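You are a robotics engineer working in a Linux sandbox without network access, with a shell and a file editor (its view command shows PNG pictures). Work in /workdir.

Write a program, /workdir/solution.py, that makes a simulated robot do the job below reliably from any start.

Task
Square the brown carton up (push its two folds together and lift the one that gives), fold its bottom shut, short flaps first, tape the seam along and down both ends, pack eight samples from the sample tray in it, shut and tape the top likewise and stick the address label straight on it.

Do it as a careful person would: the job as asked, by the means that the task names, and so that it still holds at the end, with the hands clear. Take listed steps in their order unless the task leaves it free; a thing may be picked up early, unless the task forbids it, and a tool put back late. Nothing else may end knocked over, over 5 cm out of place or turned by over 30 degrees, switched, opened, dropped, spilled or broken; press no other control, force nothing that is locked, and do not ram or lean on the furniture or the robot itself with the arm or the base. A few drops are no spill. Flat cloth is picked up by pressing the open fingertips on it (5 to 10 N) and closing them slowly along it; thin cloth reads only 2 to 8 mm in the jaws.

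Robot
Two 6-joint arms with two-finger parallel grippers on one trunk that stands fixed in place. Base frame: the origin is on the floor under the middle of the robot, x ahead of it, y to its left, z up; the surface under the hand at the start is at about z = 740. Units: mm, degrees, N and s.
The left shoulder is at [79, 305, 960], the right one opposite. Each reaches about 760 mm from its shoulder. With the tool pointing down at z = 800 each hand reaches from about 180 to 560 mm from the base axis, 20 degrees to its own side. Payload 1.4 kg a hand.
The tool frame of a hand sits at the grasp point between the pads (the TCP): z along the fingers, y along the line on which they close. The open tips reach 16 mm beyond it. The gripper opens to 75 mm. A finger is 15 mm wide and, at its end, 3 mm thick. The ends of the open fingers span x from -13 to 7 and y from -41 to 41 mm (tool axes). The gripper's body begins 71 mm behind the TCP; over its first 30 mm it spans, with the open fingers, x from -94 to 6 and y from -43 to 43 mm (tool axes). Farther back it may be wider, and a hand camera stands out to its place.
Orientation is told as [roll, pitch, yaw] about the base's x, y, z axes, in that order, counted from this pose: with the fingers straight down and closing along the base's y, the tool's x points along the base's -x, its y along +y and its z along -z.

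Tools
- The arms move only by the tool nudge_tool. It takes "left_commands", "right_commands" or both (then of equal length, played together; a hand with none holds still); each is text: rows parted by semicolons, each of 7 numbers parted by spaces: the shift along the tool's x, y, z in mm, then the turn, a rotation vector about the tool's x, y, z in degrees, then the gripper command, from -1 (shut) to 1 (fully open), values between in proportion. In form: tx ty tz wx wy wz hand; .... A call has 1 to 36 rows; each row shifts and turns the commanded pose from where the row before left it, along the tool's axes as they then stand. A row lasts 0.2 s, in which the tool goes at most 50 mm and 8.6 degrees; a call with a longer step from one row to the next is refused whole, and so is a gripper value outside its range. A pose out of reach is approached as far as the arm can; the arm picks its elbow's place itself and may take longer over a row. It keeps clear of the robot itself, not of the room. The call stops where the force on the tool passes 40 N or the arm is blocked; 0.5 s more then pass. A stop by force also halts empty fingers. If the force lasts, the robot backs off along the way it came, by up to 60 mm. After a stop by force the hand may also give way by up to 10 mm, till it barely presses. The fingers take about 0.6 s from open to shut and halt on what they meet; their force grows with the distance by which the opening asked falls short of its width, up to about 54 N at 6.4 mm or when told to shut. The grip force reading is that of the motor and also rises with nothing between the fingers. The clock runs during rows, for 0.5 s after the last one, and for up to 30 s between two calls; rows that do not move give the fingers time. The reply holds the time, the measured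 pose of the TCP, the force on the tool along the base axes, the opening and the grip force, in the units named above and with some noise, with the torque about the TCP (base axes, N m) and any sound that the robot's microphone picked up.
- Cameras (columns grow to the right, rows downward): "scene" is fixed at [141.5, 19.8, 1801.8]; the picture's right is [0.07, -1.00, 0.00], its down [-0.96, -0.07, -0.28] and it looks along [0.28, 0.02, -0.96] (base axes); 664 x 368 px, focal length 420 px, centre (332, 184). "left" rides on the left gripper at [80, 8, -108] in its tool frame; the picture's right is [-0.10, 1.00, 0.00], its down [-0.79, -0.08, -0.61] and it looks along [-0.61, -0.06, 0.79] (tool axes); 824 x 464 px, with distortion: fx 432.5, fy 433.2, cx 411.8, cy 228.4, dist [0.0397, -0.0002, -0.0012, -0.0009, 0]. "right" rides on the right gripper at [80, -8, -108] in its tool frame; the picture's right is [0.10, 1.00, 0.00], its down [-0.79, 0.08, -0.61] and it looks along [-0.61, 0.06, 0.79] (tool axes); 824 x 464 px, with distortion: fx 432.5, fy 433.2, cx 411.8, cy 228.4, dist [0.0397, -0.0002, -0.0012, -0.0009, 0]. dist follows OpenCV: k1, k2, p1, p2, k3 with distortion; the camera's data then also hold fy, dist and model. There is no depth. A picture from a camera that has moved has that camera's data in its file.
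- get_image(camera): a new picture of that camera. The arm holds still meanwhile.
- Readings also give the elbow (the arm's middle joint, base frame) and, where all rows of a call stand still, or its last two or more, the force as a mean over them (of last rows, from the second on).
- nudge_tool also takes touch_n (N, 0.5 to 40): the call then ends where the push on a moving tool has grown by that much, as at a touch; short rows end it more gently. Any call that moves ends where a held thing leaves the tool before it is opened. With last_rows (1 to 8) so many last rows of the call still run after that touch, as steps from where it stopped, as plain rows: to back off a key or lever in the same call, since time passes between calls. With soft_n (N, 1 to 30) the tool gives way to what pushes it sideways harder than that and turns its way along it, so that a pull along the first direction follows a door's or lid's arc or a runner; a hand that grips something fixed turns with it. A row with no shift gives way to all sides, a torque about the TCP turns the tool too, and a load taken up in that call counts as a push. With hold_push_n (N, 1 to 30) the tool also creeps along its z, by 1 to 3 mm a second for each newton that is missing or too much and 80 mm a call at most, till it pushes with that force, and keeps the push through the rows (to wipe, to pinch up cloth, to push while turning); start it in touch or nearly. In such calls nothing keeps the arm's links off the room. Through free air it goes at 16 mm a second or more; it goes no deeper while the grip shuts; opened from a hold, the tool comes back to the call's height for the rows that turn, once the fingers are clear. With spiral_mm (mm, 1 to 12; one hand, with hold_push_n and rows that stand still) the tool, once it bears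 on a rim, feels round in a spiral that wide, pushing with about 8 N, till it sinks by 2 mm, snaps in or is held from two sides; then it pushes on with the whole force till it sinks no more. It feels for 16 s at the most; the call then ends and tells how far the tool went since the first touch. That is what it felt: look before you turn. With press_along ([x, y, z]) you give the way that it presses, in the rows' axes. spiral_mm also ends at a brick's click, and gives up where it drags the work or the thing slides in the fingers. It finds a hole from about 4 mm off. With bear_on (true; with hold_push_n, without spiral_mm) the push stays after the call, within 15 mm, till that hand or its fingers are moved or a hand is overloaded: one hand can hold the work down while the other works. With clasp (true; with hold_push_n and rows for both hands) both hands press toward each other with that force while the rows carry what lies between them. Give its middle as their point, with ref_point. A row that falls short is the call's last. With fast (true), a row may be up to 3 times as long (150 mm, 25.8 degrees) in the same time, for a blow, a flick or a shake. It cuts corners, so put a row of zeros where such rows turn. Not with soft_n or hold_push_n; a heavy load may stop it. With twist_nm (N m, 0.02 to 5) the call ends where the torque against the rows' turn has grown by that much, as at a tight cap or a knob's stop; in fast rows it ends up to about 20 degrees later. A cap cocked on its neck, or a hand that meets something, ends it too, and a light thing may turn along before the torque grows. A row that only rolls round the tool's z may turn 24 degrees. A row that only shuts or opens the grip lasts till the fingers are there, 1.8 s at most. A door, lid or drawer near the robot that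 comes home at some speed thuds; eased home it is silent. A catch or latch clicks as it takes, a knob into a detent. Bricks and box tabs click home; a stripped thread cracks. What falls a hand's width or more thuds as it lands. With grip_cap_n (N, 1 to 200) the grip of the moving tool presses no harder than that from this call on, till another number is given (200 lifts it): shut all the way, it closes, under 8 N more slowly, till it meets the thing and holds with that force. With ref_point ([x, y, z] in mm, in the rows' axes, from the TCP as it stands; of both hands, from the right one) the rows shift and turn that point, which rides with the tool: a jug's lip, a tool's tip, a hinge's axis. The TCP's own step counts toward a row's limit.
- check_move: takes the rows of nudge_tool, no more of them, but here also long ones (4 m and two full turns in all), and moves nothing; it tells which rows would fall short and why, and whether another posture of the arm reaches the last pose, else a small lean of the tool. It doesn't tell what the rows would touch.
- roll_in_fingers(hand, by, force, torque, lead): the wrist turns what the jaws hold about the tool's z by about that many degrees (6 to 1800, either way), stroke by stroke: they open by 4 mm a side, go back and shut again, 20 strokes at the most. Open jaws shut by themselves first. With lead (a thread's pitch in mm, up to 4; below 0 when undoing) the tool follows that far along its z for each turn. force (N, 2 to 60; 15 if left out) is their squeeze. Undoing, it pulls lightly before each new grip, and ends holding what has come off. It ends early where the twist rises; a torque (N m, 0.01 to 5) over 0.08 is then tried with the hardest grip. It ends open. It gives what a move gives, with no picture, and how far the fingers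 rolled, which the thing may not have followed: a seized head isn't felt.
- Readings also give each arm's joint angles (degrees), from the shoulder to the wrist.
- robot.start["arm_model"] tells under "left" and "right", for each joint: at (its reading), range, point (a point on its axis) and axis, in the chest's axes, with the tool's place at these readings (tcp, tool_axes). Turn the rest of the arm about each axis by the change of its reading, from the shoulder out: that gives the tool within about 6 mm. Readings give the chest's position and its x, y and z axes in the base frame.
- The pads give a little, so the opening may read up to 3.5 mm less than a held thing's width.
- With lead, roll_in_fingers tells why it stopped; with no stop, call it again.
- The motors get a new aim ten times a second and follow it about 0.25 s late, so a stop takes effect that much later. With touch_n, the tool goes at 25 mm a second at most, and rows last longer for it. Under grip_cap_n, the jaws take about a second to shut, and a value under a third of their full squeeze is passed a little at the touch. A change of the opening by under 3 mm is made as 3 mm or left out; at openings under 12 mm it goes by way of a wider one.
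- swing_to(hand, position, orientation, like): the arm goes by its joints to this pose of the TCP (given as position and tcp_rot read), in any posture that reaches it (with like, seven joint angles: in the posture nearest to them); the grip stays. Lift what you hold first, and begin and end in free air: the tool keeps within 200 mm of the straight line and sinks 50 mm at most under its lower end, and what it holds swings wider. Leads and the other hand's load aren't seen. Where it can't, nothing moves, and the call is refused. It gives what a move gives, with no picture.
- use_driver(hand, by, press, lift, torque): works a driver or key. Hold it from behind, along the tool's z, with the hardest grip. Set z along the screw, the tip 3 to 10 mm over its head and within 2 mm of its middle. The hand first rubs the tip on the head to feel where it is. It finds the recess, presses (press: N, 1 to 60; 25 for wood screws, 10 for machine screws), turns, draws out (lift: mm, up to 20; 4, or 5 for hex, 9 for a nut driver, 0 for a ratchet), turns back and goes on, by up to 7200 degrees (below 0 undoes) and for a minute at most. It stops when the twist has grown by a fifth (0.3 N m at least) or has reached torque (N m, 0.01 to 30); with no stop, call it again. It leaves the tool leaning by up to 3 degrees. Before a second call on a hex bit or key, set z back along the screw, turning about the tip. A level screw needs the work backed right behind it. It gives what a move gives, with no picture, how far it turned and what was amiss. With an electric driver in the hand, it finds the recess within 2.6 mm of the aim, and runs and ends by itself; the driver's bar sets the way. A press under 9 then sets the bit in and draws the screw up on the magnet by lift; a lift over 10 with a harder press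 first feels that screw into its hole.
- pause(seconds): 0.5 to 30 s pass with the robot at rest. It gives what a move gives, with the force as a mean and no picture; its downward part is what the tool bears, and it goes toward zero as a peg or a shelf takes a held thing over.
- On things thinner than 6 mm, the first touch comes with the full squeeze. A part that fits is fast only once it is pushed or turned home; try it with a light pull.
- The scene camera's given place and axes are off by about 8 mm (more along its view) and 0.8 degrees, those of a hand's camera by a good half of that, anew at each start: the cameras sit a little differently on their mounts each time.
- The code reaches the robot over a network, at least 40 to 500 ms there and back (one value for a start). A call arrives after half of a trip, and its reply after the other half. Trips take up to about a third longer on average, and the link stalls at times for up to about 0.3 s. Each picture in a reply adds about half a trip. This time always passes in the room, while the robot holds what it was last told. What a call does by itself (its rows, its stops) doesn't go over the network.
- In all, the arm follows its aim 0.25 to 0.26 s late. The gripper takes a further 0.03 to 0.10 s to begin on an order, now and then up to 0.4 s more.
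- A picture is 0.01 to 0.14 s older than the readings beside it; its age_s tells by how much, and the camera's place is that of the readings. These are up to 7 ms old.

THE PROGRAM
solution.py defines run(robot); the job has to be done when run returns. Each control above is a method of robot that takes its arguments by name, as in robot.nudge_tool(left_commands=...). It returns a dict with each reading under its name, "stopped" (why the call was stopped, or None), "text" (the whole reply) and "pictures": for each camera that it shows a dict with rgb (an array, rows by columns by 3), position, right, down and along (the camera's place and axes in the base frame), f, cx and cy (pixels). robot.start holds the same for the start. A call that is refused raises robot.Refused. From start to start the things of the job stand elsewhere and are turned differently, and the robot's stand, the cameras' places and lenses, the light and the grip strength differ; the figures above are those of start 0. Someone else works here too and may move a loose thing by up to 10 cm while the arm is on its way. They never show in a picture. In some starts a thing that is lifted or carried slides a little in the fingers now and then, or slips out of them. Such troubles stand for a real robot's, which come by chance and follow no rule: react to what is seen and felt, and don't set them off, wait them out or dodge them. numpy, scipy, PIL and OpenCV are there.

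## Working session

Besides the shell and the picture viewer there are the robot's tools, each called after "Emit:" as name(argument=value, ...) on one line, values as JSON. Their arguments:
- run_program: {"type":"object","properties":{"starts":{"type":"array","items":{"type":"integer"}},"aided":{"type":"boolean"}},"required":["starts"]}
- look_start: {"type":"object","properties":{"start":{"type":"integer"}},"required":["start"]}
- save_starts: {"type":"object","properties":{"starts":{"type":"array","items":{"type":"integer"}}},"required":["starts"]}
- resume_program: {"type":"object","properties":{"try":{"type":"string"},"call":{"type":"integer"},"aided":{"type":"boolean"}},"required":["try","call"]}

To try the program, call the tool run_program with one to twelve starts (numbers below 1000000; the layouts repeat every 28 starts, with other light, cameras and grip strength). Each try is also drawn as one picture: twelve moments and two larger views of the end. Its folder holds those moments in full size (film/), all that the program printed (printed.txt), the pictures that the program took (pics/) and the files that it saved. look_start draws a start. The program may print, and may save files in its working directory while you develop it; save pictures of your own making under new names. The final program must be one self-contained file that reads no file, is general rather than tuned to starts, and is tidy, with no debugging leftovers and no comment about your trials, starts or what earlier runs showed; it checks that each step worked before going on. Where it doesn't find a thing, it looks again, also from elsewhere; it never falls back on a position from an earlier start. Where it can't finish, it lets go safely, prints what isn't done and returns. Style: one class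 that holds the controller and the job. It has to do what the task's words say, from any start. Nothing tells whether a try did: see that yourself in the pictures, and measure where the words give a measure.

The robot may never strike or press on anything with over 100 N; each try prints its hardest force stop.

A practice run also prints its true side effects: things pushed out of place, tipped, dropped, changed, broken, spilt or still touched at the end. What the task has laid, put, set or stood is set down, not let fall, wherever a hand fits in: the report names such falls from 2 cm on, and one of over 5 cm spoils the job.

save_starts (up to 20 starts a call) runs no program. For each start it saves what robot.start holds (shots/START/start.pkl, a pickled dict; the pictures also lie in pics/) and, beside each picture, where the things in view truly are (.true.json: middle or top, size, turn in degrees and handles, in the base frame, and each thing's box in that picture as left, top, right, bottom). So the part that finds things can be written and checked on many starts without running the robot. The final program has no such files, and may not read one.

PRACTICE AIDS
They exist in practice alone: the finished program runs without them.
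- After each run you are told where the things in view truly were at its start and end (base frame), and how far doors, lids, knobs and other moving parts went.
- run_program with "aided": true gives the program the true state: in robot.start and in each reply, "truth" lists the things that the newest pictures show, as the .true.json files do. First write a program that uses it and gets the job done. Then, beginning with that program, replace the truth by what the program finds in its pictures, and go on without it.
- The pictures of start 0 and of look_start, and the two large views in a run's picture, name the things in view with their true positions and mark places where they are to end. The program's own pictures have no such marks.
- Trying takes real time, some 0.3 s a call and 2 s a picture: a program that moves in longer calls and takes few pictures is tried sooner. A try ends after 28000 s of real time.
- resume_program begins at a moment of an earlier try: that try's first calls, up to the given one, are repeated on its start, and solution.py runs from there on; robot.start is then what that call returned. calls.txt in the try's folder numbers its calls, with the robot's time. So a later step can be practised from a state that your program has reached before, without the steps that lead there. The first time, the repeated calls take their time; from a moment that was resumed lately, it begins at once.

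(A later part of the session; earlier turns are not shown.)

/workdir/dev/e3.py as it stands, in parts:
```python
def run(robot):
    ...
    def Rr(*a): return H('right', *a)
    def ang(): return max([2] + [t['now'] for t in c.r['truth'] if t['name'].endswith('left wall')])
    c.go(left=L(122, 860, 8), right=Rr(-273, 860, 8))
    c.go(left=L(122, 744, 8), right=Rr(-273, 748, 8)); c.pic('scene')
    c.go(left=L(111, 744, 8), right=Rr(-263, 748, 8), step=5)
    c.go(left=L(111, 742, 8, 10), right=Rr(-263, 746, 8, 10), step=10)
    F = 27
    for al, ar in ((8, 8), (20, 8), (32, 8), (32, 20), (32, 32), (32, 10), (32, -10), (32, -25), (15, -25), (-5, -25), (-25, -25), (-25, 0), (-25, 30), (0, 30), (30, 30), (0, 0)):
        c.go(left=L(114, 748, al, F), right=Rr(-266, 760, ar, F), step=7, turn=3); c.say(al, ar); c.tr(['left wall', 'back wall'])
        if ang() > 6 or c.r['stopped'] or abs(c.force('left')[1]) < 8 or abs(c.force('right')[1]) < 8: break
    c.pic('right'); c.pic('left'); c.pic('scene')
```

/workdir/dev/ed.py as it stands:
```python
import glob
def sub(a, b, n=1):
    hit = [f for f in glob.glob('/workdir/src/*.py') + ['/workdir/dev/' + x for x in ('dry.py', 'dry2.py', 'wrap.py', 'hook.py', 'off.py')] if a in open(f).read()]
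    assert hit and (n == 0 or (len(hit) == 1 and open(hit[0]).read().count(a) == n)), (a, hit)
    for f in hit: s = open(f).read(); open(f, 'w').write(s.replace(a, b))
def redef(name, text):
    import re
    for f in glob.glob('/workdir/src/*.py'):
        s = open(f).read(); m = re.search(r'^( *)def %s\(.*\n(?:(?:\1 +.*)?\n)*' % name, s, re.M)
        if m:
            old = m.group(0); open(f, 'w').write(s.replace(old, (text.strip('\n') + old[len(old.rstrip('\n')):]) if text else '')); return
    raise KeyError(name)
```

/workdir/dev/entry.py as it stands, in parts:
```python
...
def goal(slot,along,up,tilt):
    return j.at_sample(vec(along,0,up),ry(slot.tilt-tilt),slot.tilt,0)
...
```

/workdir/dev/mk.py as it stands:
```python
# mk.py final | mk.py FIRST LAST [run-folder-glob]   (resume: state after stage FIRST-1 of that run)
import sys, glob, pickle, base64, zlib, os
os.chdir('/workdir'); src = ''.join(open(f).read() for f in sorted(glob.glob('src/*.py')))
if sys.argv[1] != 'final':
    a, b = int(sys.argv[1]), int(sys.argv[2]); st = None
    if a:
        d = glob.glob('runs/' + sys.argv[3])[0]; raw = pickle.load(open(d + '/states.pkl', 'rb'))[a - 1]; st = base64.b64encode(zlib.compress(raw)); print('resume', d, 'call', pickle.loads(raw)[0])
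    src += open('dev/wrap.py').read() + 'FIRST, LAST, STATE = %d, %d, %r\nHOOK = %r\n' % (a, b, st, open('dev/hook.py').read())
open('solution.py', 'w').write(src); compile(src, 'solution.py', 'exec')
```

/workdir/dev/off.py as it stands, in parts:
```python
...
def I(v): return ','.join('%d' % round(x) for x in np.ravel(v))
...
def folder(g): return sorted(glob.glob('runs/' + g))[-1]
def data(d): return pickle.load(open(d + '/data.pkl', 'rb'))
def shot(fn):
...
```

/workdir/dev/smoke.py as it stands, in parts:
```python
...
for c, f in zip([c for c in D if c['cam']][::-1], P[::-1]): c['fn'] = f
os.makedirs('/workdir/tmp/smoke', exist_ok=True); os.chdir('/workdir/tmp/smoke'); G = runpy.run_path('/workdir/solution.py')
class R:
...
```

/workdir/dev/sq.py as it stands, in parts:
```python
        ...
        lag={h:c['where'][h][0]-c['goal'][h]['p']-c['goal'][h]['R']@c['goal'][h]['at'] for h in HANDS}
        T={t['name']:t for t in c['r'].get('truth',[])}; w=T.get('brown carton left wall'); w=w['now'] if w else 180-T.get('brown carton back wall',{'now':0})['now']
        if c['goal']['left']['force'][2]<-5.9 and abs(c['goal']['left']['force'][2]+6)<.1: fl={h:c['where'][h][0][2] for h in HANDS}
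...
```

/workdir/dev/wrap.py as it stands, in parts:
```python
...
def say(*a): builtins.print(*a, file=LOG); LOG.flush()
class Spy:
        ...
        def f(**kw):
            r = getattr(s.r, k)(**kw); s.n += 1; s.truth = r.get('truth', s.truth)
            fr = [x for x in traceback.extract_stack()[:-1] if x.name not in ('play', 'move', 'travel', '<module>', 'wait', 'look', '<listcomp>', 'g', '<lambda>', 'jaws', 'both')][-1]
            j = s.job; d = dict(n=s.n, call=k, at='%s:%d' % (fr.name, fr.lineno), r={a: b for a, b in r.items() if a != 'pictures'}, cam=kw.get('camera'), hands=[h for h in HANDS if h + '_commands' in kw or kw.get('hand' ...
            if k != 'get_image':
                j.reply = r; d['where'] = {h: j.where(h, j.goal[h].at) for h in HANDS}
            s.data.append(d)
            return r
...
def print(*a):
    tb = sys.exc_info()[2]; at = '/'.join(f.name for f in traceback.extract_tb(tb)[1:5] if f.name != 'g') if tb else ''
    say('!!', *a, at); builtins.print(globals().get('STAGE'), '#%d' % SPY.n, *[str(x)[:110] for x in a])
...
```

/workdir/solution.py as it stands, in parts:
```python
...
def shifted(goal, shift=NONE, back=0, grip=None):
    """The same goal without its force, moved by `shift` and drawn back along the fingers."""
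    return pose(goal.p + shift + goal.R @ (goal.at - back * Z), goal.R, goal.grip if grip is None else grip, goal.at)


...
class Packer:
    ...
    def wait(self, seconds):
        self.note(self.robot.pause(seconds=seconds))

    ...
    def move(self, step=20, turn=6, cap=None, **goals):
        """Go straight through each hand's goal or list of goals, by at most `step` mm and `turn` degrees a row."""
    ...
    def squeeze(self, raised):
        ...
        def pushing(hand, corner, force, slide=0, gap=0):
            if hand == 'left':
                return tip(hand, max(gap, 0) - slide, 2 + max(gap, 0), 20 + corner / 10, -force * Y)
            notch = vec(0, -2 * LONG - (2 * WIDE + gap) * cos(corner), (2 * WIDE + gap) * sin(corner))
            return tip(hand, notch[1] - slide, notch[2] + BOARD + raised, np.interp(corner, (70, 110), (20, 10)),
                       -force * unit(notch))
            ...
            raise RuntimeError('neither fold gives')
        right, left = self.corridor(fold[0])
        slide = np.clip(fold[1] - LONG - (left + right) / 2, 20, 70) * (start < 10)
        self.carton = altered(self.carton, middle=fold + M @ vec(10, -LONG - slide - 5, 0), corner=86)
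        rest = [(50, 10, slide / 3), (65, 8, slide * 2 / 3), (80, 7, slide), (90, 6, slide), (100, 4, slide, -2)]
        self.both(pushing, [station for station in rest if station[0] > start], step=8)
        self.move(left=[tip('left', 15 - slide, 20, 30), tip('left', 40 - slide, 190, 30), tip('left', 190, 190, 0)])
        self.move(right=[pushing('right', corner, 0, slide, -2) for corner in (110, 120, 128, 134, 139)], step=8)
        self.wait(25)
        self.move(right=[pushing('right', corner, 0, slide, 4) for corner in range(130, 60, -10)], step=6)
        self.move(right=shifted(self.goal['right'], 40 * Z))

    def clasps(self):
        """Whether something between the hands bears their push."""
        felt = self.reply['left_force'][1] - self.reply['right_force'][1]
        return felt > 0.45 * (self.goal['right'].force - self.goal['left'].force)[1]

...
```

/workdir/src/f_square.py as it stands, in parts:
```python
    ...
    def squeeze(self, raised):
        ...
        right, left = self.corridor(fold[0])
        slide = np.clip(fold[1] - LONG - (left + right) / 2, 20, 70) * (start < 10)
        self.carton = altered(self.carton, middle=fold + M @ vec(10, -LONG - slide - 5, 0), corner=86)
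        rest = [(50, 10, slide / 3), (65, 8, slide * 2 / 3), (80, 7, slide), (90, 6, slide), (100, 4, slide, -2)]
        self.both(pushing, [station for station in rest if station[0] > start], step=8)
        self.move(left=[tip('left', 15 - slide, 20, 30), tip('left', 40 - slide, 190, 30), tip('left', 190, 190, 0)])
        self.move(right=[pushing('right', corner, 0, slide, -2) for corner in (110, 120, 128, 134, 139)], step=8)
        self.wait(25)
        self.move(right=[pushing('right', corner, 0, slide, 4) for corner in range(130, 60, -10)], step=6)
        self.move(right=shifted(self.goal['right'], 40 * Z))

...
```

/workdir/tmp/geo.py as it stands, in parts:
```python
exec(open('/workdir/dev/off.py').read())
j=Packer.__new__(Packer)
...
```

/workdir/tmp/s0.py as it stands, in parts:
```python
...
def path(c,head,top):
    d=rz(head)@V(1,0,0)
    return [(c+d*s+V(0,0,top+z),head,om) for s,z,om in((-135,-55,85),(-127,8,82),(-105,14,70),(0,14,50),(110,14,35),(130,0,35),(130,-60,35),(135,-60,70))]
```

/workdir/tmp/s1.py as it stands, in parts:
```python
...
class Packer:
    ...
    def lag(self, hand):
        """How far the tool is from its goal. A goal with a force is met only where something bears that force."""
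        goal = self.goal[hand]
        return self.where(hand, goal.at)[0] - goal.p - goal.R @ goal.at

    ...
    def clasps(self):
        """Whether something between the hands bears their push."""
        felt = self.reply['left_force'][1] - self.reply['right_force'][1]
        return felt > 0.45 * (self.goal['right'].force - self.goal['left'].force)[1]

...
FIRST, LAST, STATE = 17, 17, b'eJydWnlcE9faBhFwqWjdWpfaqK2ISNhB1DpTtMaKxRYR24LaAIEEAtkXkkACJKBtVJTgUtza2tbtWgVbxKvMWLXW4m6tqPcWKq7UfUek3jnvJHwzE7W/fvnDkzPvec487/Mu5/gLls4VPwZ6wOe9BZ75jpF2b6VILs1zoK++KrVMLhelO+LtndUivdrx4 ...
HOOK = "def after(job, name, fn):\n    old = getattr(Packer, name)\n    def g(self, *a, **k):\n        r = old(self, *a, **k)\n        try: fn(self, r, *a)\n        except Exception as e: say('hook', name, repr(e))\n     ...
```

View /workdir/tmp/a.png

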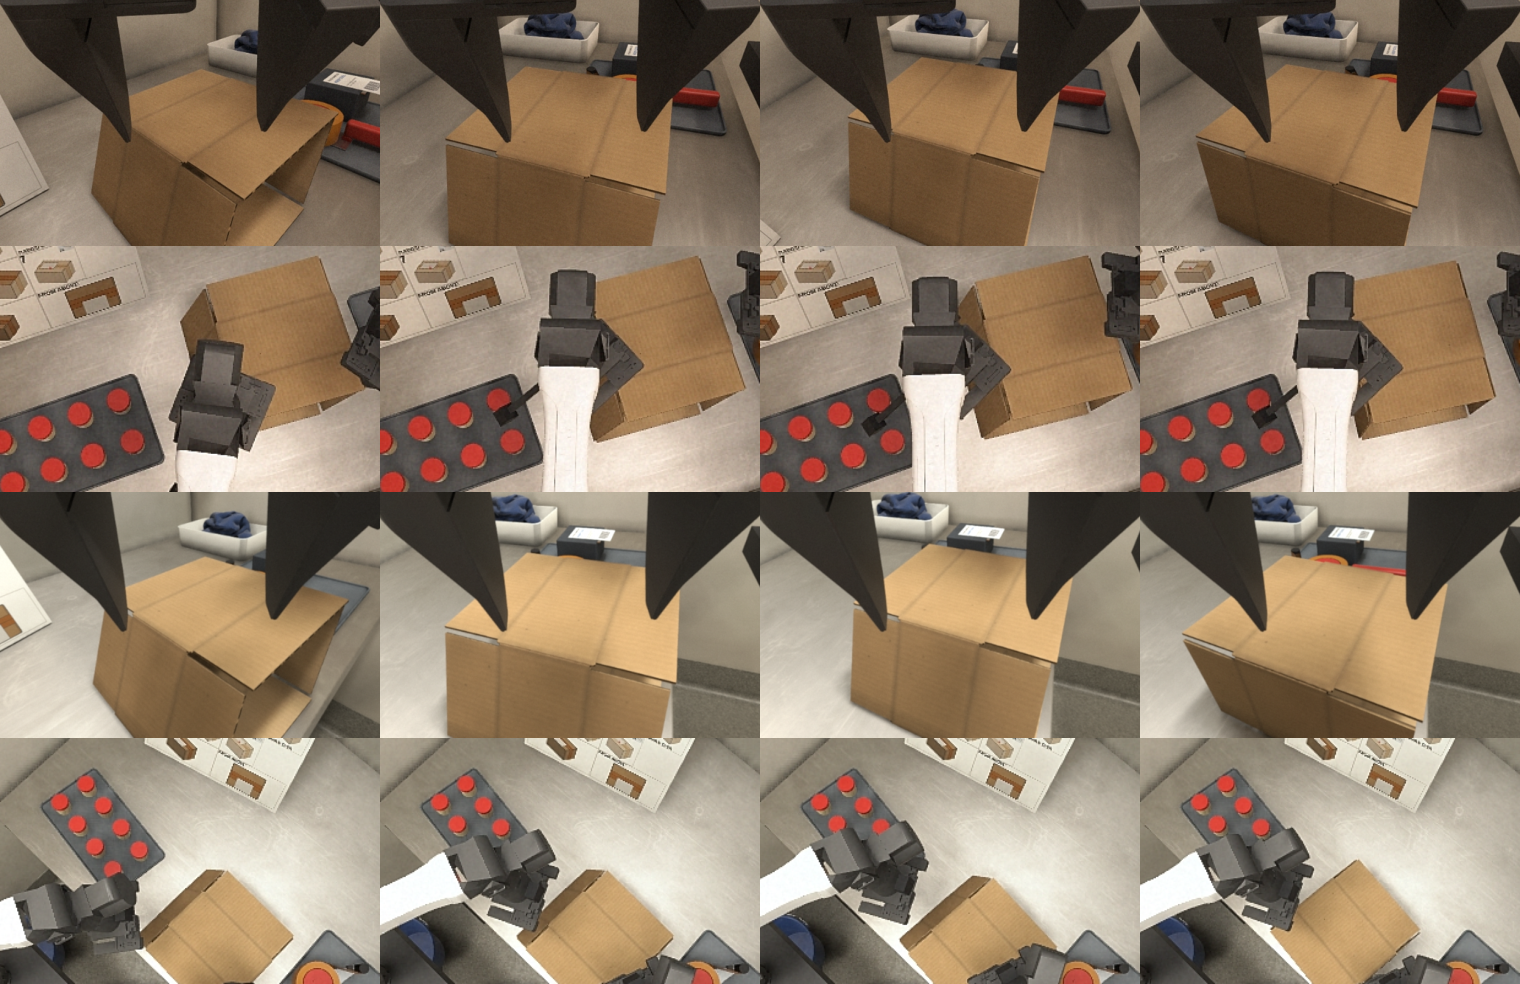

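```bash
cd /workdir && ls runs/105_start59610/film runs/101_start271736/film runs/106*/film | tr '\n' ' '; python3 - <<'E'
import cv2,numpy as np,glob
F=['/workdir/runs/105_start871371/film/02_204s.png','/workdir/runs/105_start871371/film/04_395s.png']
im=[cv2.imread(f) for f in F]; print(im[0].shape)
h,w=im[0].shape[:2]
cv2.imwrite('/workdir/tmp/a.png',np.hstack([cv2.resize(i[int(h*.1):int(h*.75),int(w*.35):int(w*.85)],(760,540),interpolation=cv2.INTER_CUBIC) for i in im]))
E
cat > tmp/r.py <<'E'
exec(open('/workdir/dev/off.py').read())
for g in sys.argv[1:]:
  for d in sorted(glob.glob('runs/'+g)):
    if not os.path.exists(d+'/data.pkl'): continue
    D=data(d)
    for k,c in enumerate(D):
        if c['call']=='pause' and c['n']<200:
            o=[]
            for x in D[k-3:k+3]:
                if 'where' not in x: continue
                T={t['name']:t for t in x['r'].get('truth',[])}; w=T.get('brown carton left wall') or T.get('brown carton right wall'); w=w['now'] if w else 180-T.get('brown carton back wall',{'now':181})['now']
                G=x['goal']['right']; lag=x['where']['right'][0]-G['p']-G['R']@G['at']; t=T.get('brown carton')
                o.append('%.0f y%s'%(w,t and I(t['centre'][1]))+(' lag %s F %s z%.0f'%(I(lag[1:]),I(x['r']['right_force'][1:]),x['where']['right'][0][2]) if x is c or x is D[k-3] else ''))
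            print(d[5:].replace('start','').ljust(11),' | '.join(o))
E
python3 tmp/r.py '089_*' '091_*' '096_*' '102_*' '106_*'
```

```text
runs/101_start271736/film: 00_0s.png 01_59s.png 02_214s.png 03_278s.png 04_424s.png 05_582s.png 06_835s.png 07_965s.png 08_1085s.png 09_1223s.png 10_1498s.png 11_1608s.png  runs/105_start59610/film: 00_0s.png 01_56s.png 02_174s.png 03_245s.png 04_424s.png 05_603s.png 06_799s.png 07_931s.png 08_1116s.png 09_1292s.png 10_1481s.png 11_1557s.png  runs/106_start871371/film: 00_0s.png 01_17s.png 02_33s.png 03_52s.png 04_74s.png 05_92s.png 06_141s.png 07_155s.png 08_203s.png 09_228s.png 10_246s.png 11_290s.png (400, 640, 3)
089_67      105 y24 lag -2,2 F -5,2 z892 | 104 y31 | 135 y32 | 135 y34 lag -5,13 F -4,16 z854 | 89 y37 | 89 y37
089_67      90 y-1 | 90 y0 | 90 y0 lag 11,3 F 1,1 z885 | 90 y0 | 90 y0
089_67      90 y-9 lag 0,1 F 1,1 z951 | 90 y35 | 90 y41 | 90 y41 lag 5,12 F -2,11 z946 | 89 y35 | 89 y2
089_67      89 y0 lag -1,-3 F 0,-1 z965 | 89 y0 | 90 y-2 | 90 y-2 lag -1,3 F 0,3 z938 | 90 y-3 | 90 y-3
089_68      106 y-9 lag 0,1 F -5,3 z891 | 106 y-5 | 135 y-2 | 135 y-1 lag -9,13 F -5,17 z854 | 92 y2 | 92 y2
089_68      91 y2 | 91 y2 | 91 y2 lag 11,4 F 2,3 z886 | 91 y2 | 91 y2
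089_68      90 y-2 lag 1,2 F 1,2 z953 | 90 y40 | 89 y45 | 90 y44 lag 6,14 F -2,12 z948 | 88 y39 | 89 y9
089_68      89 y6 lag 0,-3 F -1,-1 z965 | 89 y6 | 90 y6 | 90 y6 lag 0,4 F 0,4 z939 | 90 y6 | 90 y6
089_70      108 yNone lag -1,0 F -5,2 z891 | 106 yNone | 135 yNone | 135 yNone lag -8,13 F -5,17 z855 | 84 yNone | 84 yNone
089_70      90 y2 | 90 y3 | 90 y3 lag 11,4 F 1,1 z886 | 90 y3 | 90 y3
089_70      90 y-2 lag 2,2 F -1,2 z952 | 90 y45 | 89 y46 | 89 y46 lag 6,11 F -3,8 z945 | 89 y42 | 89 y10
089_70      89 y7 lag 1,-4 F 0,0 z964 | 89 y8 | 89 y8 | 89 y7 lag 0,4 F 1,3 z939 | 90 y6 | 90 y7
089_74      106 yNone lag -1,1 F -5,2 z892 | 105 yNone | 135 yNone | 135 yNone lag -9,12 F -5,17 z854 | 92 yNone | 92 yNone
089_74      88 y5 | 88 y6 | 88 y6 lag 11,5 F 2,0 z887 | 88 y6 | 88 y6
089_74      88 y1 lag 4,4 F 0,1 z954 | 88 y41 | 88 y47 | 88 y46 lag 7,14 F -1,12 z948 | 89 y41 | 89 y9
089_74      89 y6 lag 0,-2 F -2,1 z966 | 89 y7 | 89 y7 | 89 y7 lag 1,5 F 0,3 z940 | 90 y5 | 90 y5
089_76      103 y22 lag -3,2 F -3,1 z894 | 102 y30 | 135 y32 | 135 y33 lag -3,12 F -3,11 z855 | 92 y34 | 92 y34
089_76      91 y1 | 91 y1 | 91 y1 lag 11,5 F 1,2 z886 | 91 y1 | 91 y1
089_76      91 y-7 lag 3,2 F 0,2 z953 | 91 y37 | 92 y43 | 92 y43 lag 9,15 F -1,14 z950 | 92 y36 | 91 y3
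089_76      90 y1 lag 1,-4 F -1,-1 z964 | 90 y1 | 89 y1 | 89 y1 lag 2,4 F 1,4 z939 | 90 y-1 | 90 y-1
089_77      104 y75 lag -1,3 F -6,4 z893 | 104 y79 | 135 y86 | 135 y88 lag -1,14 F -5,14 z855 | 92 y88 | 92 y88
089_77      89 y5 | 89 y5 | 89 y5 lag 11,4 F 2,1 z885 | 89 y5 | 89 y5
089_77      90 y27 lag 1,2 F 0,1 z953 | 90 y72 | 88 y76 | 88 y76 lag 3,9 F -1,8 z943 | 89 y71 | 89 y38
089_77      89 y36 lag -2,-2 F -1,0 z966 | 89 y36 | 89 y36 | 89 y36 lag -1,3 F 0,3 z938 | 90 y35 | 90 y34
089_80      103 y-27 lag -2,2 F -6,2 z892 | 103 y-19 | 135 y-19 | 135 y-17 lag -5,12 F -4,13 z854 | 92 y-13 | 92 y-13
089_80      89 y3 | 89 y3 | 89 y3 lag 11,6 F 1,2 z888 | 89 y3 | 89 y3
089_80      89 y-1 lag 2,4 F 0,3 z954 | 90 y39 | 89 y44 | 89 y44 lag 5,13 F -1,12 z947 | 90 y39 | 90 y8
089_80      90 y5 lag -2,-1 F 0,0 z967 | 90 y5 | 89 y5 | 89 y5 lag -1,4 F 1,3 z939 | 90 y4 | 90 y3
089_82      104 y25 lag -2,2 F -5,4 z893 | 104 y28 | 135 y31 | 135 y33 lag -7,13 F -4,15 z855 | 92 y38 | 92 y38
089_82      89 y-1 | 89 y0 | 89 y0 lag 10,3 F 1,2 z884 | 89 y0 | 89 y0
089_82      89 y-6 lag 2,1 F 1,2 z951 | 89 y37 | 89 y42 | 89 y40 lag 5,9 F -1,7 z943 | 88 y37 | 88 y4
089_82      88 y1 lag -1,-1 F -1,0 z967 | 88 y2 | 89 y2 | 89 y2 lag 1,4 F 0,4 z939 | 90 y1 | 90 y1
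091_56      106 y38 lag -1,2 F -4,4 z894 | 104 y45 | 135 y55 | 135 y57 lag 0,14 F -4,13 z857 | 92 y57 | 92 y57
091_56      89 y1 | 89 y2 | 89 y2 lag 13,4 F 0,2 z886 | 89 y2 | 89 y2
091_56      90 y9 lag 3,2 F 0,2 z952 | 90 y55 | 90 y59 | 90 y58 lag 7,14 F -1,11 z948 | 90 y52 | 89 y18
091_56      89 y16 lag 0,-3 F -2,0 z965 | 89 y16 | 89 y14 | 89 y14 lag -1,4 F 0,4 z939 | 90 y14 | 90 y13
091_59      105 y90 lag -2,1 F -5,2 z892 | 104 y97 | 135 y106 | 135 y107 lag -1,13 F -5,12 z855 | 92 y107 | 92 y107
091_59      89 y0 | 89 y-1 | 89 y-1 lag 11,4 F 1,1 z885 | 89 y-1 | 89 y-1
091_59      90 y28 lag 0,2 F 0,2 z952 | 91 y70 | 91 y76 | 91 y75 lag 5,13 F -1,13 z947 | 90 y69 | 90 y38
091_59      90 y35 lag 0,-3 F -2,0 z965 | 90 y34 | 89 y34 | 89 y34 lag -1,4 F 0,3 z939 | 90 y33 | 90 y33
091_63      107 y34 lag 0,1 F -5,3 z891 | 106 y37 | 135 y41 | 135 y43 lag -8,13 F -5,15 z854 | 85 y47 | 85 y47
091_63      90 y1 | 90 y1 | 90 y1 lag 9,3 F 1,1 z885 | 90 y1 | 90 y1
091_63      90 y-4 lag 0,2 F 0,1 z952 | 90 y42 | 90 y44 | 90 y44 lag 6,11 F -1,8 z946 | 89 y37 | 89 y7
091_63      89 y4 lag -1,-2 F -1,0 z966 | 89 y5 | 90 y5 | 90 y5 lag 0,3 F 0,3 z938 | 90 y4 | 90 y3
091_64      103 yNone lag -1,1 F -5,6 z893 | 103 yNone | 135 yNone | 135 yNone lag -5,11 F -5,21 z854 | 92 yNone | 92 yNone
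091_64      90 y-52 | 90 y-52 | 90 y-52 lag 9,2 F 2,0 z884 | 90 y-52 | 90 y-52
091_64      90 y-21 lag 0,2 F 0,2 z952 | 90 y22 | 90 y25 | 90 y25 lag 1,10 F -2,8 z944 | 90 y22 | 88 y-6
091_64      88 y-8 lag -2,-4 F -2,0 z964 | 88 y-8 | 89 y-10 | 89 y-10 lag -2,3 F 0,5 z938 | 90 y-12 | 90 y-12
091_66      104 y-4 lag -1,2 F -6,5 z892 | 103 y3 | 135 y3 | 135 y5 lag -6,12 F -4,15 z854 | 92 y8 | 92 y8
091_66      89 y3 | 89 y4 | 89 y4 lag 9,3 F 2,1 z885 | 89 y4 | 89 y4
091_66      90 y-5 lag 2,2 F 0,2 z953 | 90 y40 | 89 y45 | 89 y44 lag 6,14 F -2,12 z948 | 89 y38 | 89 y6
091_66      89 y4 lag -1,-3 F -1,-1 z965 | 89 y4 | 89 y3 | 89 y3 lag -1,4 F 0,3 z939 | 89 y2 | 89 y2
091_69      107 y21 lag 0,1 F -5,3 z891 | 107 y23 | 135 y29 | 135 y31 lag -7,13 F -6,16 z855 | 92 y35 | 92 y35
091_69      88 y5 | 88 y4 | 88 y4 lag 11,4 F 1,1 z885 | 88 y4 | 88 y4
091_69      90 y0 lag 1,1 F 0,2 z951 | 90 y46 | 89 y49 | 89 y49 lag 3,7 F 0,7 z941 | 89 y45 | 89 y11
091_69      89 y9 lag -1,-4 F -1,1 z964 | 89 y9 | 89 y9 | 89 y9 lag 0,2 F 1,4 z937 | 90 y7 | 90 y7
091_75      103 y73 lag 1,5 F -7,5 z895 | 104 y73 | 135 y79 | 135 y81 lag -1,15 F -5,14 z856 | 83 y81 | 83 y81
091_75      91 y2 | 91 y2 | 91 y2 lag 11,4 F 1,2 z886 | 91 y2 | 91 y2
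091_75      91 y27 lag 1,3 F -1,2 z954 | 91 y73 | 90 y78 | 90 y77 lag 9,15 F -2,10 z949 | 89 y72 | 89 y42
091_75      89 y40 lag -1,-1 F -2,1 z967 | 89 y41 | 89 y42 | 89 y42 lag 1,4 F 1,3 z939 | 90 y41 | 90 y40
091_78      2 y-36 lag 9,1 F 0,-1 z890 | 2 y-35 | 2 y-35 | 2 y-35 lag 0,1 F -1,0 z842 | 2 y-35 | 2 y-35
091_78      104 yNone lag 1,4 F -5,7 z892 | 106 yNone | 135 yNone | 135 yNone lag -11,14 F -5,21 z853 | 88 yNone | 88 yNone
091_78      90 y-12 | 90 y-13 | 90 y-13 lag 9,3 F 0,1 z884 | 90 y-13 | 90 y-13
091_78      90 y-1 lag 1,1 F -1,2 z952 | 90 y44 | 90 y49 | 90 y48 lag 5,11 F -2,11 z945 | 89 y43 | 89 y13
091_78      89 y11 lag -1,-2 F -1,-1 z965 | 89 y10 | 89 y10 | 89 y10 lag 0,3 F 1,3 z938 | 90 y8 | 90 y8
091_79      105 y16 lag -2,1 F -5,2 z892 | 104 y24 | 135 y26 | 135 y28 lag -6,12 F -4,14 z854 | 90 y30 | 90 y30
091_79      90 y0 | 90 y-1 | 90 y-1 lag 10,4 F 1,1 z885 | 90 y-1 | 90 y-1
091_79      90 y-5 lag 2,1 F 0,2 z951 | 90 y41 | 88 y44 | 89 y43 lag 4,9 F -1,8 z943 | 89 y38 | 89 y6
091_79      89 y4 lag -1,-2 F 0,0 z966 | 89 y4 | 89 y4 | 89 y4 lag 0,4 F 1,4 z939 | 89 y3 | 89 y3
091_83      105 y-14 lag -1,2 F -5,2 z891 | 104 y-6 | 135 y-5 | 135 y-3 lag -5,12 F -4,15 z853 | 92 y-1 | 92 y-1
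091_83      90 y-5 | 90 y-3 | 90 y-3 lag 12,5 F 1,2 z887 | 90 y-3 | 90 y-3
091_83      89 y-11 lag 4,4 F 0,2 z954 | 90 y32 | 89 y35 | 89 y35 lag 8,14 F -1,10 z948 | 89 y30 | 89 y-1
091_83      89 y-3 lag 2,-2 F -1,0 z966 | 89 y-2 | 89 y-2 | 89 y-2 lag 2,2 F 1,3 z937 | 89 y-4 | 89 y-4
096_244170  106 y-7 lag -1,0 F -6,2 z892 | 103 y5 | 135 y7 | 135 y8 lag -4,12 F -4,14 z854 | 92 y9 | 92 y9
096_244170  89 y4 | 89 y4 | 89 y4 lag 11,3 F 1,1 z884 | 89 y4 | 89 y4
096_244170  89 y-1 lag 3,1 F 2,3 z952 | 89 y42 | 89 y47 | 89 y46 lag 5,11 F -2,10 z945 | 88 y42 | 88 y9
096_244170  88 y7 lag 0,-4 F 0,0 z964 | 88 y7 | 89 y7 | 89 y7 lag 2,4 F 0,3 z939 | 89 y6 | 89 y6
096_34      104 y-1 lag -2,1 F -5,3 z892 | 103 y5 | 135 y6 | 135 y7 lag -7,12 F -4,15 z854 | 92 y9 | 92 y9
096_34      90 y4 | 90 y5 | 90 y5 lag 9,4 F 2,2 z885 | 90 y5 | 90 y5
096_34      89 y-1 lag 1,1 F 0,2 z952 | 90 y43 | 88 y47 | 88 y46 lag 2,8 F -1,9 z942 | 88 y41 | 88 y10
096_34      88 y6 lag -1,-1 F 0,0 z967 | 88 y6 | 89 y5 | 89 y5 lag -2,4 F 0,4 z939 | 89 y4 | 89 y4
096_37      105 y28 lag -2,2 F -6,2 z892 | 103 y37 | 135 y37 | 135 y39 lag -4,12 F -5,13 z854 | 92 y40 | 92 y40
096_37      88 y-2 | 88 y-2 | 88 y-2 lag 11,4 F 1,1 z885 | 88 y-2 | 88 y-2
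096_37      90 y-7 lag 1,2 F 0,2 z952 | 90 y37 | 90 y43 | 90 y42 lag 6,13 F -2,12 z948 | 89 y35 | 89 y4
096_37      89 y1 lag -1,-1 F -2,0 z967 | 89 y0 | 89 y0 | 89 y0 lag -1,5 F 0,5 z941 | 90 y-1 | 90 y-2
096_44      108 y86 lag 0,1 F -1,5 z892 | 106 y93 | 135 y110 | 135 y111 lag 4,14 F -4,10 z857 | 92 y110 | 92 y110
096_44      91 y3 | 90 y7 | 90 y7 lag 13,5 F 2,2 z887 | 90 y7 | 90 y7
096_44      90 y30 lag 2,3 F -1,3 z953 | 90 y74 | 92 y78 | 92 y77 lag 9,16 F -2,14 z950 | 92 y71 | 90 y41
096_44      90 y39 lag 1,-1 F -1,0 z967 | 90 y40 | 89 y43 | 89 y43 lag 3,4 F 0,3 z939 | 90 y41 | 90 y41
096_49      106 y70 lag -2,1 F -4,2 z893 | 103 y82 | 135 y88 | 135 y90 lag 0,13 F -4,10 z856 | 92 y90 | 92 y90
096_49      90 y3 | 89 y2 | 89 y2 lag 9,4 F 2,2 z885 | 89 y2 | 89 y2
096_49      90 y29 lag -1,2 F 1,3 z952 | 90 y71 | 90 y76 | 90 y76 lag 5,13 F -2,9 z947 | 90 y70 | 90 y40
096_49      90 y37 lag -2,-2 F -2,0 z966 | 90 y38 | 89 y39 | 89 y39 lag -1,3 F 1,3 z938 | 90 y38 | 90 y37
096_563880  109 y83 lag -1,1 F -2,4 z892 | 105 y93 | 135 y108 | 135 y109 lag 3,14 F -4,12 z857 | 92 y110 | 92 y110
096_563880  90 y1 | 90 y1 | 90 y1 lag 12,6 F 2,2 z887 | 90 y1 | 90 y1
096_563880  91 y26 lag 1,5 F 0,2 z955 | 91 y72 | 91 y75 | 91 y74 lag 7,16 F -2,11 z950 | 90 y68 | 90 y37
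096_563880  90 y32 lag 1,0 F -1,0 z968 | 90 y33 | 89 y33 | 89 y33 lag 0,5 F 0,4 z940 | 90 y32 | 90 y32
096_794409  106 y72 lag -1,2 F -1,6 z893 | 104 y80 | 135 y88 | 135 y90 lag 0,13 F -3,12 z856 | 90 y91 | 90 y91
096_794409  90 y4 | 90 y3 | 90 y3 lag 10,3 F 2,2 z884 | 90 y3 | 90 y3
096_794409  90 y26 lag 0,2 F 0,3 z952 | 90 y73 | 90 y77 | 90 y76 lag 7,14 F -1,12 z948 | 89 y71 | 89 y39
096_794409  89 y37 lag -1,-2 F -1,0 z966 | 89 y38 | 89 y38 | 89 y38 lag 0,4 F 0,4 z939 | 90 y38 | 90 y37
096_85      105 yNone lag -2,1 F -5,4 z892 | 104 yNone | 135 yNone | 135 yNone lag -8,12 F -5,19 z854 | 92 yNone | 92 yNone
096_85      89 y-14 | 89 y-14 | 89 y-14 lag 11,2 F 1,1 z883 | 89 y-14 | 89 y-14
096_85      90 y-5 lag 1,1 F 0,3 z951 | 90 y44 | 90 y46 | 90 y46 lag 7,10 F -1,9 z945 | 89 y41 | 89 y7
096_85      89 y5 lag 0,-3 F -1,0 z965 | 89 y5 | 89 y4 | 89 y4 lag 0,3 F 0,5 z939 | 90 y3 | 90 y3
102_119644  104 y39 lag -2,0 F -4,4 z894 | 102 y49 | 135 y51 | 135 y53 lag -2,11 F -4,12 z856 | 92 y54 | 92 y54
102_119644  90 y2 | 90 y0 | 90 y0 lag 9,1 F 2,2 z882 | 90 y0 | 90 y0
102_119644  90 y10 lag 0,1 F -1,3 z951 | 90 y56 | 90 y60 | 90 y59 lag 1,10 F 0,7 z944 | 88 y56 | 89 y23
102_119644  89 y21 lag -2,-5 F -1,0 z963 | 89 y21 | 88 y21 | 88 y21 lag -1,3 F 1,4 z938 | 89 y19 | 89 y19
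102_164278  104 y-23 lag -3,2 F -5,3 z893 | 102 y-15 | 135 y-13 | 135 y-12 lag -4,13 F -4,13 z855 | 92 y-10 | 92 y-10
102_164278  90 y2 | 90 y4 | 90 y4 lag 13,6 F 1,1 z888 | 90 y4 | 90 y4
102_164278  91 y-6 lag 2,2 F 1,2 z953 | 91 y41 | 92 y44 | 92 y43 lag 8,14 F -1,14 z949 | 92 y37 | 91 y4
102_164278  91 y3 lag 2,-1 F 0,-1 z967 | 91 y4 | 90 y5 | 90 y4 lag 2,4 F 0,4 z939 | 90 y3 | 90 y3
102_650062  104 yNone lag -2,2 F -6,2 z893 | 103 yNone | 135 yNone | 135 yNone lag -4,12 F -3,13 z855 | 92 yNone | 92 yNone
102_650062  90 y2 | 90 y2 | 90 y2 lag 10,4 F 2,2 z886 | 90 y2 | 90 y2
102_650062  91 y-4 lag 0,0 F 0,2 z950 | 91 y42 | 90 y46 | 90 y45 lag 3,10 F -2,9 z944 | 90 y41 | 90 y10
102_650062  90 y7 lag 1,-2 F -1,-1 z965 | 90 y7 | 89 y6 | 89 y6 lag 0,4 F 0,5 z939 | 90 y5 | 90 y5
106_871371  105 y23 lag -1,1 F -6,1 z892 | 104 y31 | 135 y34 | 135 y35 lag -4,12 F -4,14 z855 | 92 y38 | 92 y38
106_871371  90 y0 | 90 y0 | 90 y0 lag 12,4 F 2,2 z885 | 90 y0 | 90 y0
```

View /workdir/tmp/a.png

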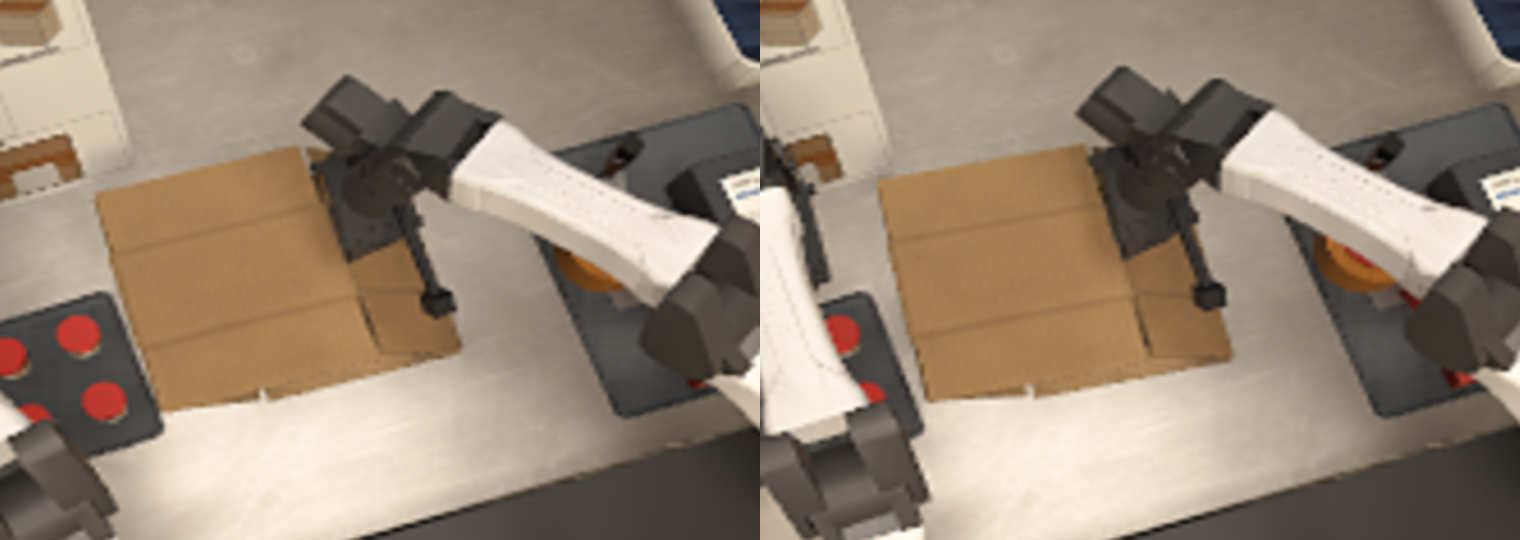

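```bash
cd /workdir && cat > dev/xsq.py <<'E'
import sys
s=open('/workdir/solution.py').read()
a=s.index("        self.wait(25)\n"); b=s.index("    def clasps(self)")
s=s[:a]+'''        def ang():
            T = {t['name']: t for t in SPY.truth}; w = T.get('brown carton left wall') or T.get('brown carton right wall')
            return w['now'] if w else 180 - T.get('brown carton back wall', {'now': 181})['now']
        def cy(): return SPY.T('brown carton')['centre'][1]
        self.wait(25); y0, s0 = cy(), slide
        for k, (raised, off, way) in enumerate(%s):
            if k:
                slide = s0 - (cy() - y0) + off
                self.move(right=[pushing('right', 88, 0, slide + 15, 30), pushing('right', 92, 0, slide + 15, 0)], step=10)
                self.move(right=[pushing('right', corner, 0, slide, -2) for corner in (100, 110, 120, 128, 134, 139)], step=8)
                self.wait(3)
            o = ['z%%+.1f off%%d hold %%.0f lag %%s |' %% (raised, off, ang(), I(self.lag('right')[1:]))]
            for corner, gap in way:
                self.move(right=pushing('right', corner, 0, slide, gap), step=6); o.append('%%d:%%.0f(%%.0f)' %% (corner, ang(), self.reply['right_force'][2]))
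            self.move(right=shifted(self.goal['right'], 40 * Z)); say(*o, '=> %%.0f' %% ang())
        raise ValueError('end')

''' % sys.argv[1] + s[b:]
open('/workdir/solution.py','w').write(s); compile(s,'s','exec')
E
python3 dev/mk.py 1 1 106_start871371 && python3 dev/xsq.py "[(z, off, [(c, 4) for c in range(130, 60, -10)]) for z, off in ((-0.3, 0), (-0.3, -10), (2, -10), (2, -20), (-2, -20), (4, -10), (-4, -10), (2, 0), (0, -20))]"
```

```text
resume runs/106_start871371 call 64
```

Emit:
resume_program(try="106_start871371", call=64, aided=true)

```text
start 871371: the program ran to its end; ended at 648 s after 223 calls; force stops 2, the hardest at 46 N; side effects: fs carton right is still touched; fs carton back is still touched; picture: runs/107_start871371/film.png
truly, at the start (base frame, mm): brown carton middle [355.0, 121.0, 742.0], turned -90.0 degrees; sample middle [472.0, 385.0, 768.0], turned 173.0 degrees; brown carton inside top [306.0, 121.0, 818.0], turned -90.0 degrees; sample middle [391.0, 305.0, 768.0], turned -166.0 degrees; sample middle [470.0, 463.0, 768.0], turned -176.0 degrees; sample middle [386.0, 461.0, 768.0], turned -169.0 degrees; sample middle [475.0, 308.0, 768.0], turned -173.0 degrees; sample middle [383.0, 538.0, 768.0], turned 177.0 degrees; sample middle [388.0, 383.0, 768.0], turned 180.0 degrees; sample middle [467.0, 541.0, 768.0], turned 170.0 degrees; address label middle [385.0, -414.0, 820.0], turned -90.0 degrees; brown carton back bottom flap middle [263.0, -30.0, 751.0], turned to 0.0 degrees (shut 90.0, open 0.0); brown carton back wall middle [356.0, -29.0, 751.0], turned to 178.0 degrees (shut 90.0, open 0.0); brown carton front bottom flap middle [261.0, 120.0, 742.0], turned to 0.0 degrees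 (shut 90.0, open 0.0); brown carton left bottom flap middle [265.0, 155.0, 748.0], turned to 0.0 degrees (shut 90.0, open 0.0); brown carton left wall middle [355.0, 156.0, 748.0], turned to 2.0 degrees (shut 90.0, open 0.0)
truly, at the end (base frame, mm): brown carton middle [435.0, -74.0, 742.0], turned -92.0 degrees; sample middle [472.0, 385.0, 768.0], turned 173.0 degrees; brown carton inside top [385.0, -73.0, 818.0], turned -92.0 degrees; sample middle [391.0, 305.0, 768.0], turned -166.0 degrees; sample middle [470.0, 463.0, 768.0], turned -176.0 degrees; sample middle [386.0, 461.0, 768.0], turned -169.0 degrees; sample middle [475.0, 308.0, 768.0], turned -173.0 degrees; sample middle [383.0, 538.0, 768.0], turned 177.0 degrees; sample middle [388.0, 383.0, 768.0], turned 180.0 degrees; sample middle [467.0, 541.0, 768.0], turned 170.0 degrees; address label middle [385.0, -416.0, 820.0], turned -90.0 degrees; brown carton right wall middle [433.0, -132.0, 798.0], turned to 135.0 degrees (shut 90.0, open 0.0); brown carton back wall middle [438.0, 32.0, 851.0], turned to 45.0 degrees (shut 90.0, open 0.0); brown carton right bottom flap middle [343.0, -130.0, 798.0], turned to 0.0 degrees (shut 90.0, open 0.0); brown carton right top flap middle [523.0, -135.0, 797.0], turned to 1.3 degrees (shut 90.0, open 0.0); brown carton back bottom flap middle [344.0, 35.0, 851.0], turned to 0.1 degrees (shut 90.0, open 0.0)
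truly, parts that move: brown carton back bottom flap turns from 90 (shut) to 0 (open) degrees: 0 at the start, 0 to 0.1 on the way, 0.1 at the end; brown carton back wall turns from 90 (shut) to 0 (open) degrees: 178 at the start, 45 to 178 on the way, 45 at the end; brown carton front bottom flap turns from 90 (shut) to 0 (open) degrees: 0 at the start, 0 to 0.4 on the way, 0.4 at the end; brown carton left bottom flap turns from 90 (shut) to 0 (open) degrees: 0 at the start, 0 to 0 on the way, -0 at the end; brown carton left wall turns from 90 (shut) to 0 (open) degrees: 2 at the start, 2 to 135 on the way, 104.2 at the end; brown carton left top flap turns from 90 (shut) to 0 (open) degrees: 0 at the start, 0 to 3.3 on the way, 3.3 at the end; brown carton front top flap turns from 90 (shut) to 0 (open) degrees: 0 at the start, 0 to 0 on the way, 0 at the end; brown carton back top flap turns from 90 (shut) to 0 (open) degrees: 0 at the start, 0 to 0.1 on the way, 0.1 at the end
1 #162 Mishap: stopped in row 19 (right hand): the force on the tool passed its limit at 46 N (the readings are from 
1 #252 Mishap: stopped in row 19 (right hand): the force on the tool passed its limit at 44 N (the readings are from 
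1 #284 FAIL #284 TypeError("'NoneType' object is not subscriptable") [('attempt', 1415), ('square_up', 994), ('squeez
```

```bash
cd /workdir && cut -c1-200 runs/107*/log.txt
```

```text
== 1 square_up #64 t96
#68 carton 350,46,746 hd -89.2 cor 2.0 0,0,0,0 ok 0.96/3 | T ('355,121,742', -90.0) lb:0 bb:0 fb:0 lw:2
#74 carton 464,33,746 hd -90.7 cor 2.0 0,0,0,0 ok 0.91/6 | T ('470,106,742', -91.0) rb:-0 bb:0 lb:0 fb:0
z-0.3 off0 hold 135 lag -3,12 | 130:132(1) 120:121(1) 110:110(-1) 100:99(-0) 90:92(1) 80:92(0) 70:92(-0) => 92
z-0.3 off-10 hold 135 lag -4,13 | 130:132(1) 120:122(-1) 110:111(1) 100:100(-2) 90:90(2) 80:90(0) 70:90(1) => 90
z+2.0 off-10 hold 135 lag 0,11 | 130:132(0) 120:120(-0) 110:109(3) 100:96(-1) 90:84(2) 80:78(0) 70:78(-0) => 78
z+2.0 off-20 hold 135 lag 4,13 | 130:131(2) 120:118(0) 110:110(3) 100:97(3) 90:91(-1) 80:81(2) 70:71(2) => 70
z-2.0 off-20 hold 135 lag 14,17 | 130:132(-0) 120:124(0) 110:112(-1) 100:101(4) 90:91(5) 80:79(-0) 70:68(4) => 68
z+4.0 off-10 hold 135 lag 18,10 | 130:127(2) 120:117(2) 110:106(2) 100:94(-1) 90:89(-0) 80:86(4) 70:76(4) => 76
z-4.0 off-10 hold 135 lag 13,17 | 130:132(1) 120:122(3) 110:111(4) 100:99(6) 90:89(7) 80:76(6) 70:67(2) => 67
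!! Mishap: stopped in row 19 (right hand): the force on the tool passed its limit at 46 N (the readings are from after the stop); the commanded pose is now the measured one square_up/squeeze/move/play
#179 carton 438,-83,810 hd -92.0 cor 61.9 0,0,0,0 ok 0.78/201 | T ('443,-49,742', -92.0) bb:0 bt:0 rb:0 lb:-0
#192 around {'gun': ['372,-269,0'], 'label': ['381,-416,0'], 'sample': ['462,466,0', '466,388,0', '469,310,0', '385,306,0', '382,384,0', '379,462,0', '459,544,0', '375,540,0']} ('467,594,763', '-100',
z-0.3 off0 hold 135 lag -2,12 | 130:132(0) 120:121(1) 110:111(1) 100:100(2) 90:90(-0) 80:81(2) 70:71(1) => 71
z-0.3 off-10 hold 135 lag 27,14 | 130:130(3) 120:118(2) 110:108(4) 100:96(2) 90:84(1) 80:78(0) 70:69(0) => 69
z+2.0 off-10 hold 122 lag 50,33 | 130:112(14) 120:97(14) 110:79(5) 100:75(0) 90:75(0) 80:75(0) 70:74(2) => 74
z+2.0 off-20 hold 135 lag 21,11 | 130:129(2) 120:118(1) 110:106(3) 100:94(2) 90:89(-0) 80:84(2) 70:73(0) => 73
z-2.0 off-20 hold 135 lag 20,15 | 130:130(3) 120:120(4) 110:109(4) 100:97(4) 90:85(4) 80:75(2) 70:68(1) => 68
!! Mishap: stopped in row 19 (right hand): the force on the tool passed its limit at 44 N (the readings are from after the stop); the commanded pose is now the measured one square_up/squeeze/move/play
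#265 carton 429,-87,817 hd -90.0 cor 77.7 0,0,0,0 ok 0.94/3 | T ('434,-70,742', -91.0) bb:0 rb:0 lb:-0 lw:78
#278 around {'gun': ['372,-269,1'], 'label': ['381,-416,0'], 'sample': ['463,465,0', '460,543,0', '376,540,0', '466,387,0', '469,309,0', '385,306,0', '382,384,0', '379,462,0']} ('492,465,768', '-130',
!! FAIL #284 TypeError("'NoneType' object is not subscriptable") [('attempt', 1415), ('square_up', 994), ('squeeze', 972), ('cy', 971)] attempt/square_up/squeeze/cy
```

```bash
cd /workdir && cat > tmp/e.py <<'E'
exec(open('/workdir/dev/ed.py').read())
sub("for corner in range(130, 60, -10)]", "for corner in range(130, 90, -9)]")
E
python3 tmp/e.py && grep -n "range(130" src/f_square.py && python3 dev/mk.py 1 1 106_start871371 && python3 dev/xsq.py "[(z, off, [(c, 4) for c in range(130, 90, -9)]) for z, off in ((-0.3, 0), (2, -10), (2, -20), (-2, -20), (4, -10), (-4, -10), (0, 8), (0, -20))]"
```

```text
85:        self.move(right=[pushing('right', corner, 0, slide, 4) for corner in range(130, 90, -9)], step=6)
resume runs/106_start871371 call 64
```

Emit:
resume_program(try="106_start871371", call=64, aided=true)

```text
start 871371: the program ran to its end; ended at 337 s after 94 calls; force stops 0; side effects: none; picture: runs/108_start871371/film.png
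truly, at the start (base frame, mm): brown carton middle [355.0, 121.0, 742.0], turned -90.0 degrees; sample middle [472.0, 385.0, 768.0], turned 173.0 degrees; brown carton inside top [306.0, 121.0, 818.0], turned -90.0 degrees; sample middle [391.0, 305.0, 768.0], turned -166.0 degrees; sample middle [470.0, 463.0, 768.0], turned -176.0 degrees; sample middle [386.0, 461.0, 768.0], turned -169.0 degrees; sample middle [475.0, 308.0, 768.0], turned -173.0 degrees; sample middle [383.0, 538.0, 768.0], turned 177.0 degrees; sample middle [388.0, 383.0, 768.0], turned 180.0 degrees; sample middle [467.0, 541.0, 768.0], turned 170.0 degrees; address label middle [385.0, -414.0, 820.0], turned -90.0 degrees; brown carton back bottom flap middle [263.0, -30.0, 751.0], turned to 0.0 degrees (shut 90.0, open 0.0); brown carton back wall middle [356.0, -29.0, 751.0], turned to 178.0 degrees (shut 90.0, open 0.0); brown carton front bottom flap middle [261.0, 120.0, 742.0], turned to 0.0 degrees (shut 90.0, open 0.0); brown carton left bottom flap middle [265.0, 155.0, 748.0], turned to 0.0 degrees (shut 90.0, open 0.0); brown carton left wall middle [355.0, 156.0, 748.0], turned to 2.0 degrees (shut 90.0, open 0.0)
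truly, at the end (base frame, mm): brown carton middle [469.0, 134.0, 742.0], turned -89.0 degrees; sample middle [472.0, 386.0, 768.0], turned 173.0 degrees; sample middle [390.0, 317.0, 768.0], turned -165.0 degrees; sample middle [470.0, 464.0, 768.0], turned -176.0 degrees; sample middle [477.0, 315.0, 768.0], turned -168.0 degrees; sample middle [383.0, 539.0, 768.0], turned 177.0 degrees; sample middle [388.0, 383.0, 768.0], turned 180.0 degrees; sample middle [467.0, 542.0, 768.0], turned 170.0 degrees; address label middle [385.0, -414.0, 820.0], turned -90.0 degrees; brown carton back wall middle [469.0, 141.0, 895.0], turned to 87.6 degrees (shut 90.0, open 0.0); brown carton back bottom flap middle [376.0, 139.0, 895.0], turned to -0.1 degrees (shut 90.0, open 0.0); brown carton right wall middle [472.0, 25.0, 819.0], turned to 92.4 degrees (shut 90.0, open 0.0); brown carton back top flap middle [563.0, 142.0, 895.0], turned to 0.0 degrees (shut 90.0, open 0.0); brown carton right bottom flap middle [382.0, 24.0, 819.0], turned to 0.0 degrees (shut 90.0, open 0.0); brown carton right top flap middle [562.0, 27.0, 819.0], turned to 0.0 degrees (shut 90.0, open 0.0); brown carton left wall middle [467.0, 249.0, 819.0], turned to 92.4 degrees (shut 90.0, open 0.0)
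truly, parts that move: brown carton back bottom flap turns from 90 (shut) to 0 (open) degrees: 0 at the start, -0.1 to 0 on the way, -0.1 at the end; brown carton back wall turns from 90 (shut) to 0 (open) degrees: 178 at the start, 45 to 178 on the way, 87.6 at the end; brown carton front bottom flap turns from 90 (shut) to 0 (open) degrees: 0 at the start, 0 to 0.2 on the way, 0.2 at the end; brown carton left bottom flap turns from 90 (shut) to 0 (open) degrees: 0 at the start, 0 to 0 on the way, 0 at the end; brown carton left wall turns from 90 (shut) to 0 (open) degrees: 2 at the start, 2 to 105.9 on the way, 92.4 at the end; brown carton right bottom flap turns from 90 (shut) to 0 (open) degrees: -0 at the start, -0 to -0 on the way, 0 at the end; brown carton right wall turns from 90 (shut) to 0 (open) degrees: 2 at the start, 2 to 135 on the way, 92.4 at the end; brown carton left top flap turns from 90 (shut) to 0 (open) degrees: 0 at the start, 0 to 0 on the way, 0 at the end
1 #155 FAIL #155 ValueError('end') [('attempt', 1415), ('square_up', 994), ('squeeze', 983)]
```

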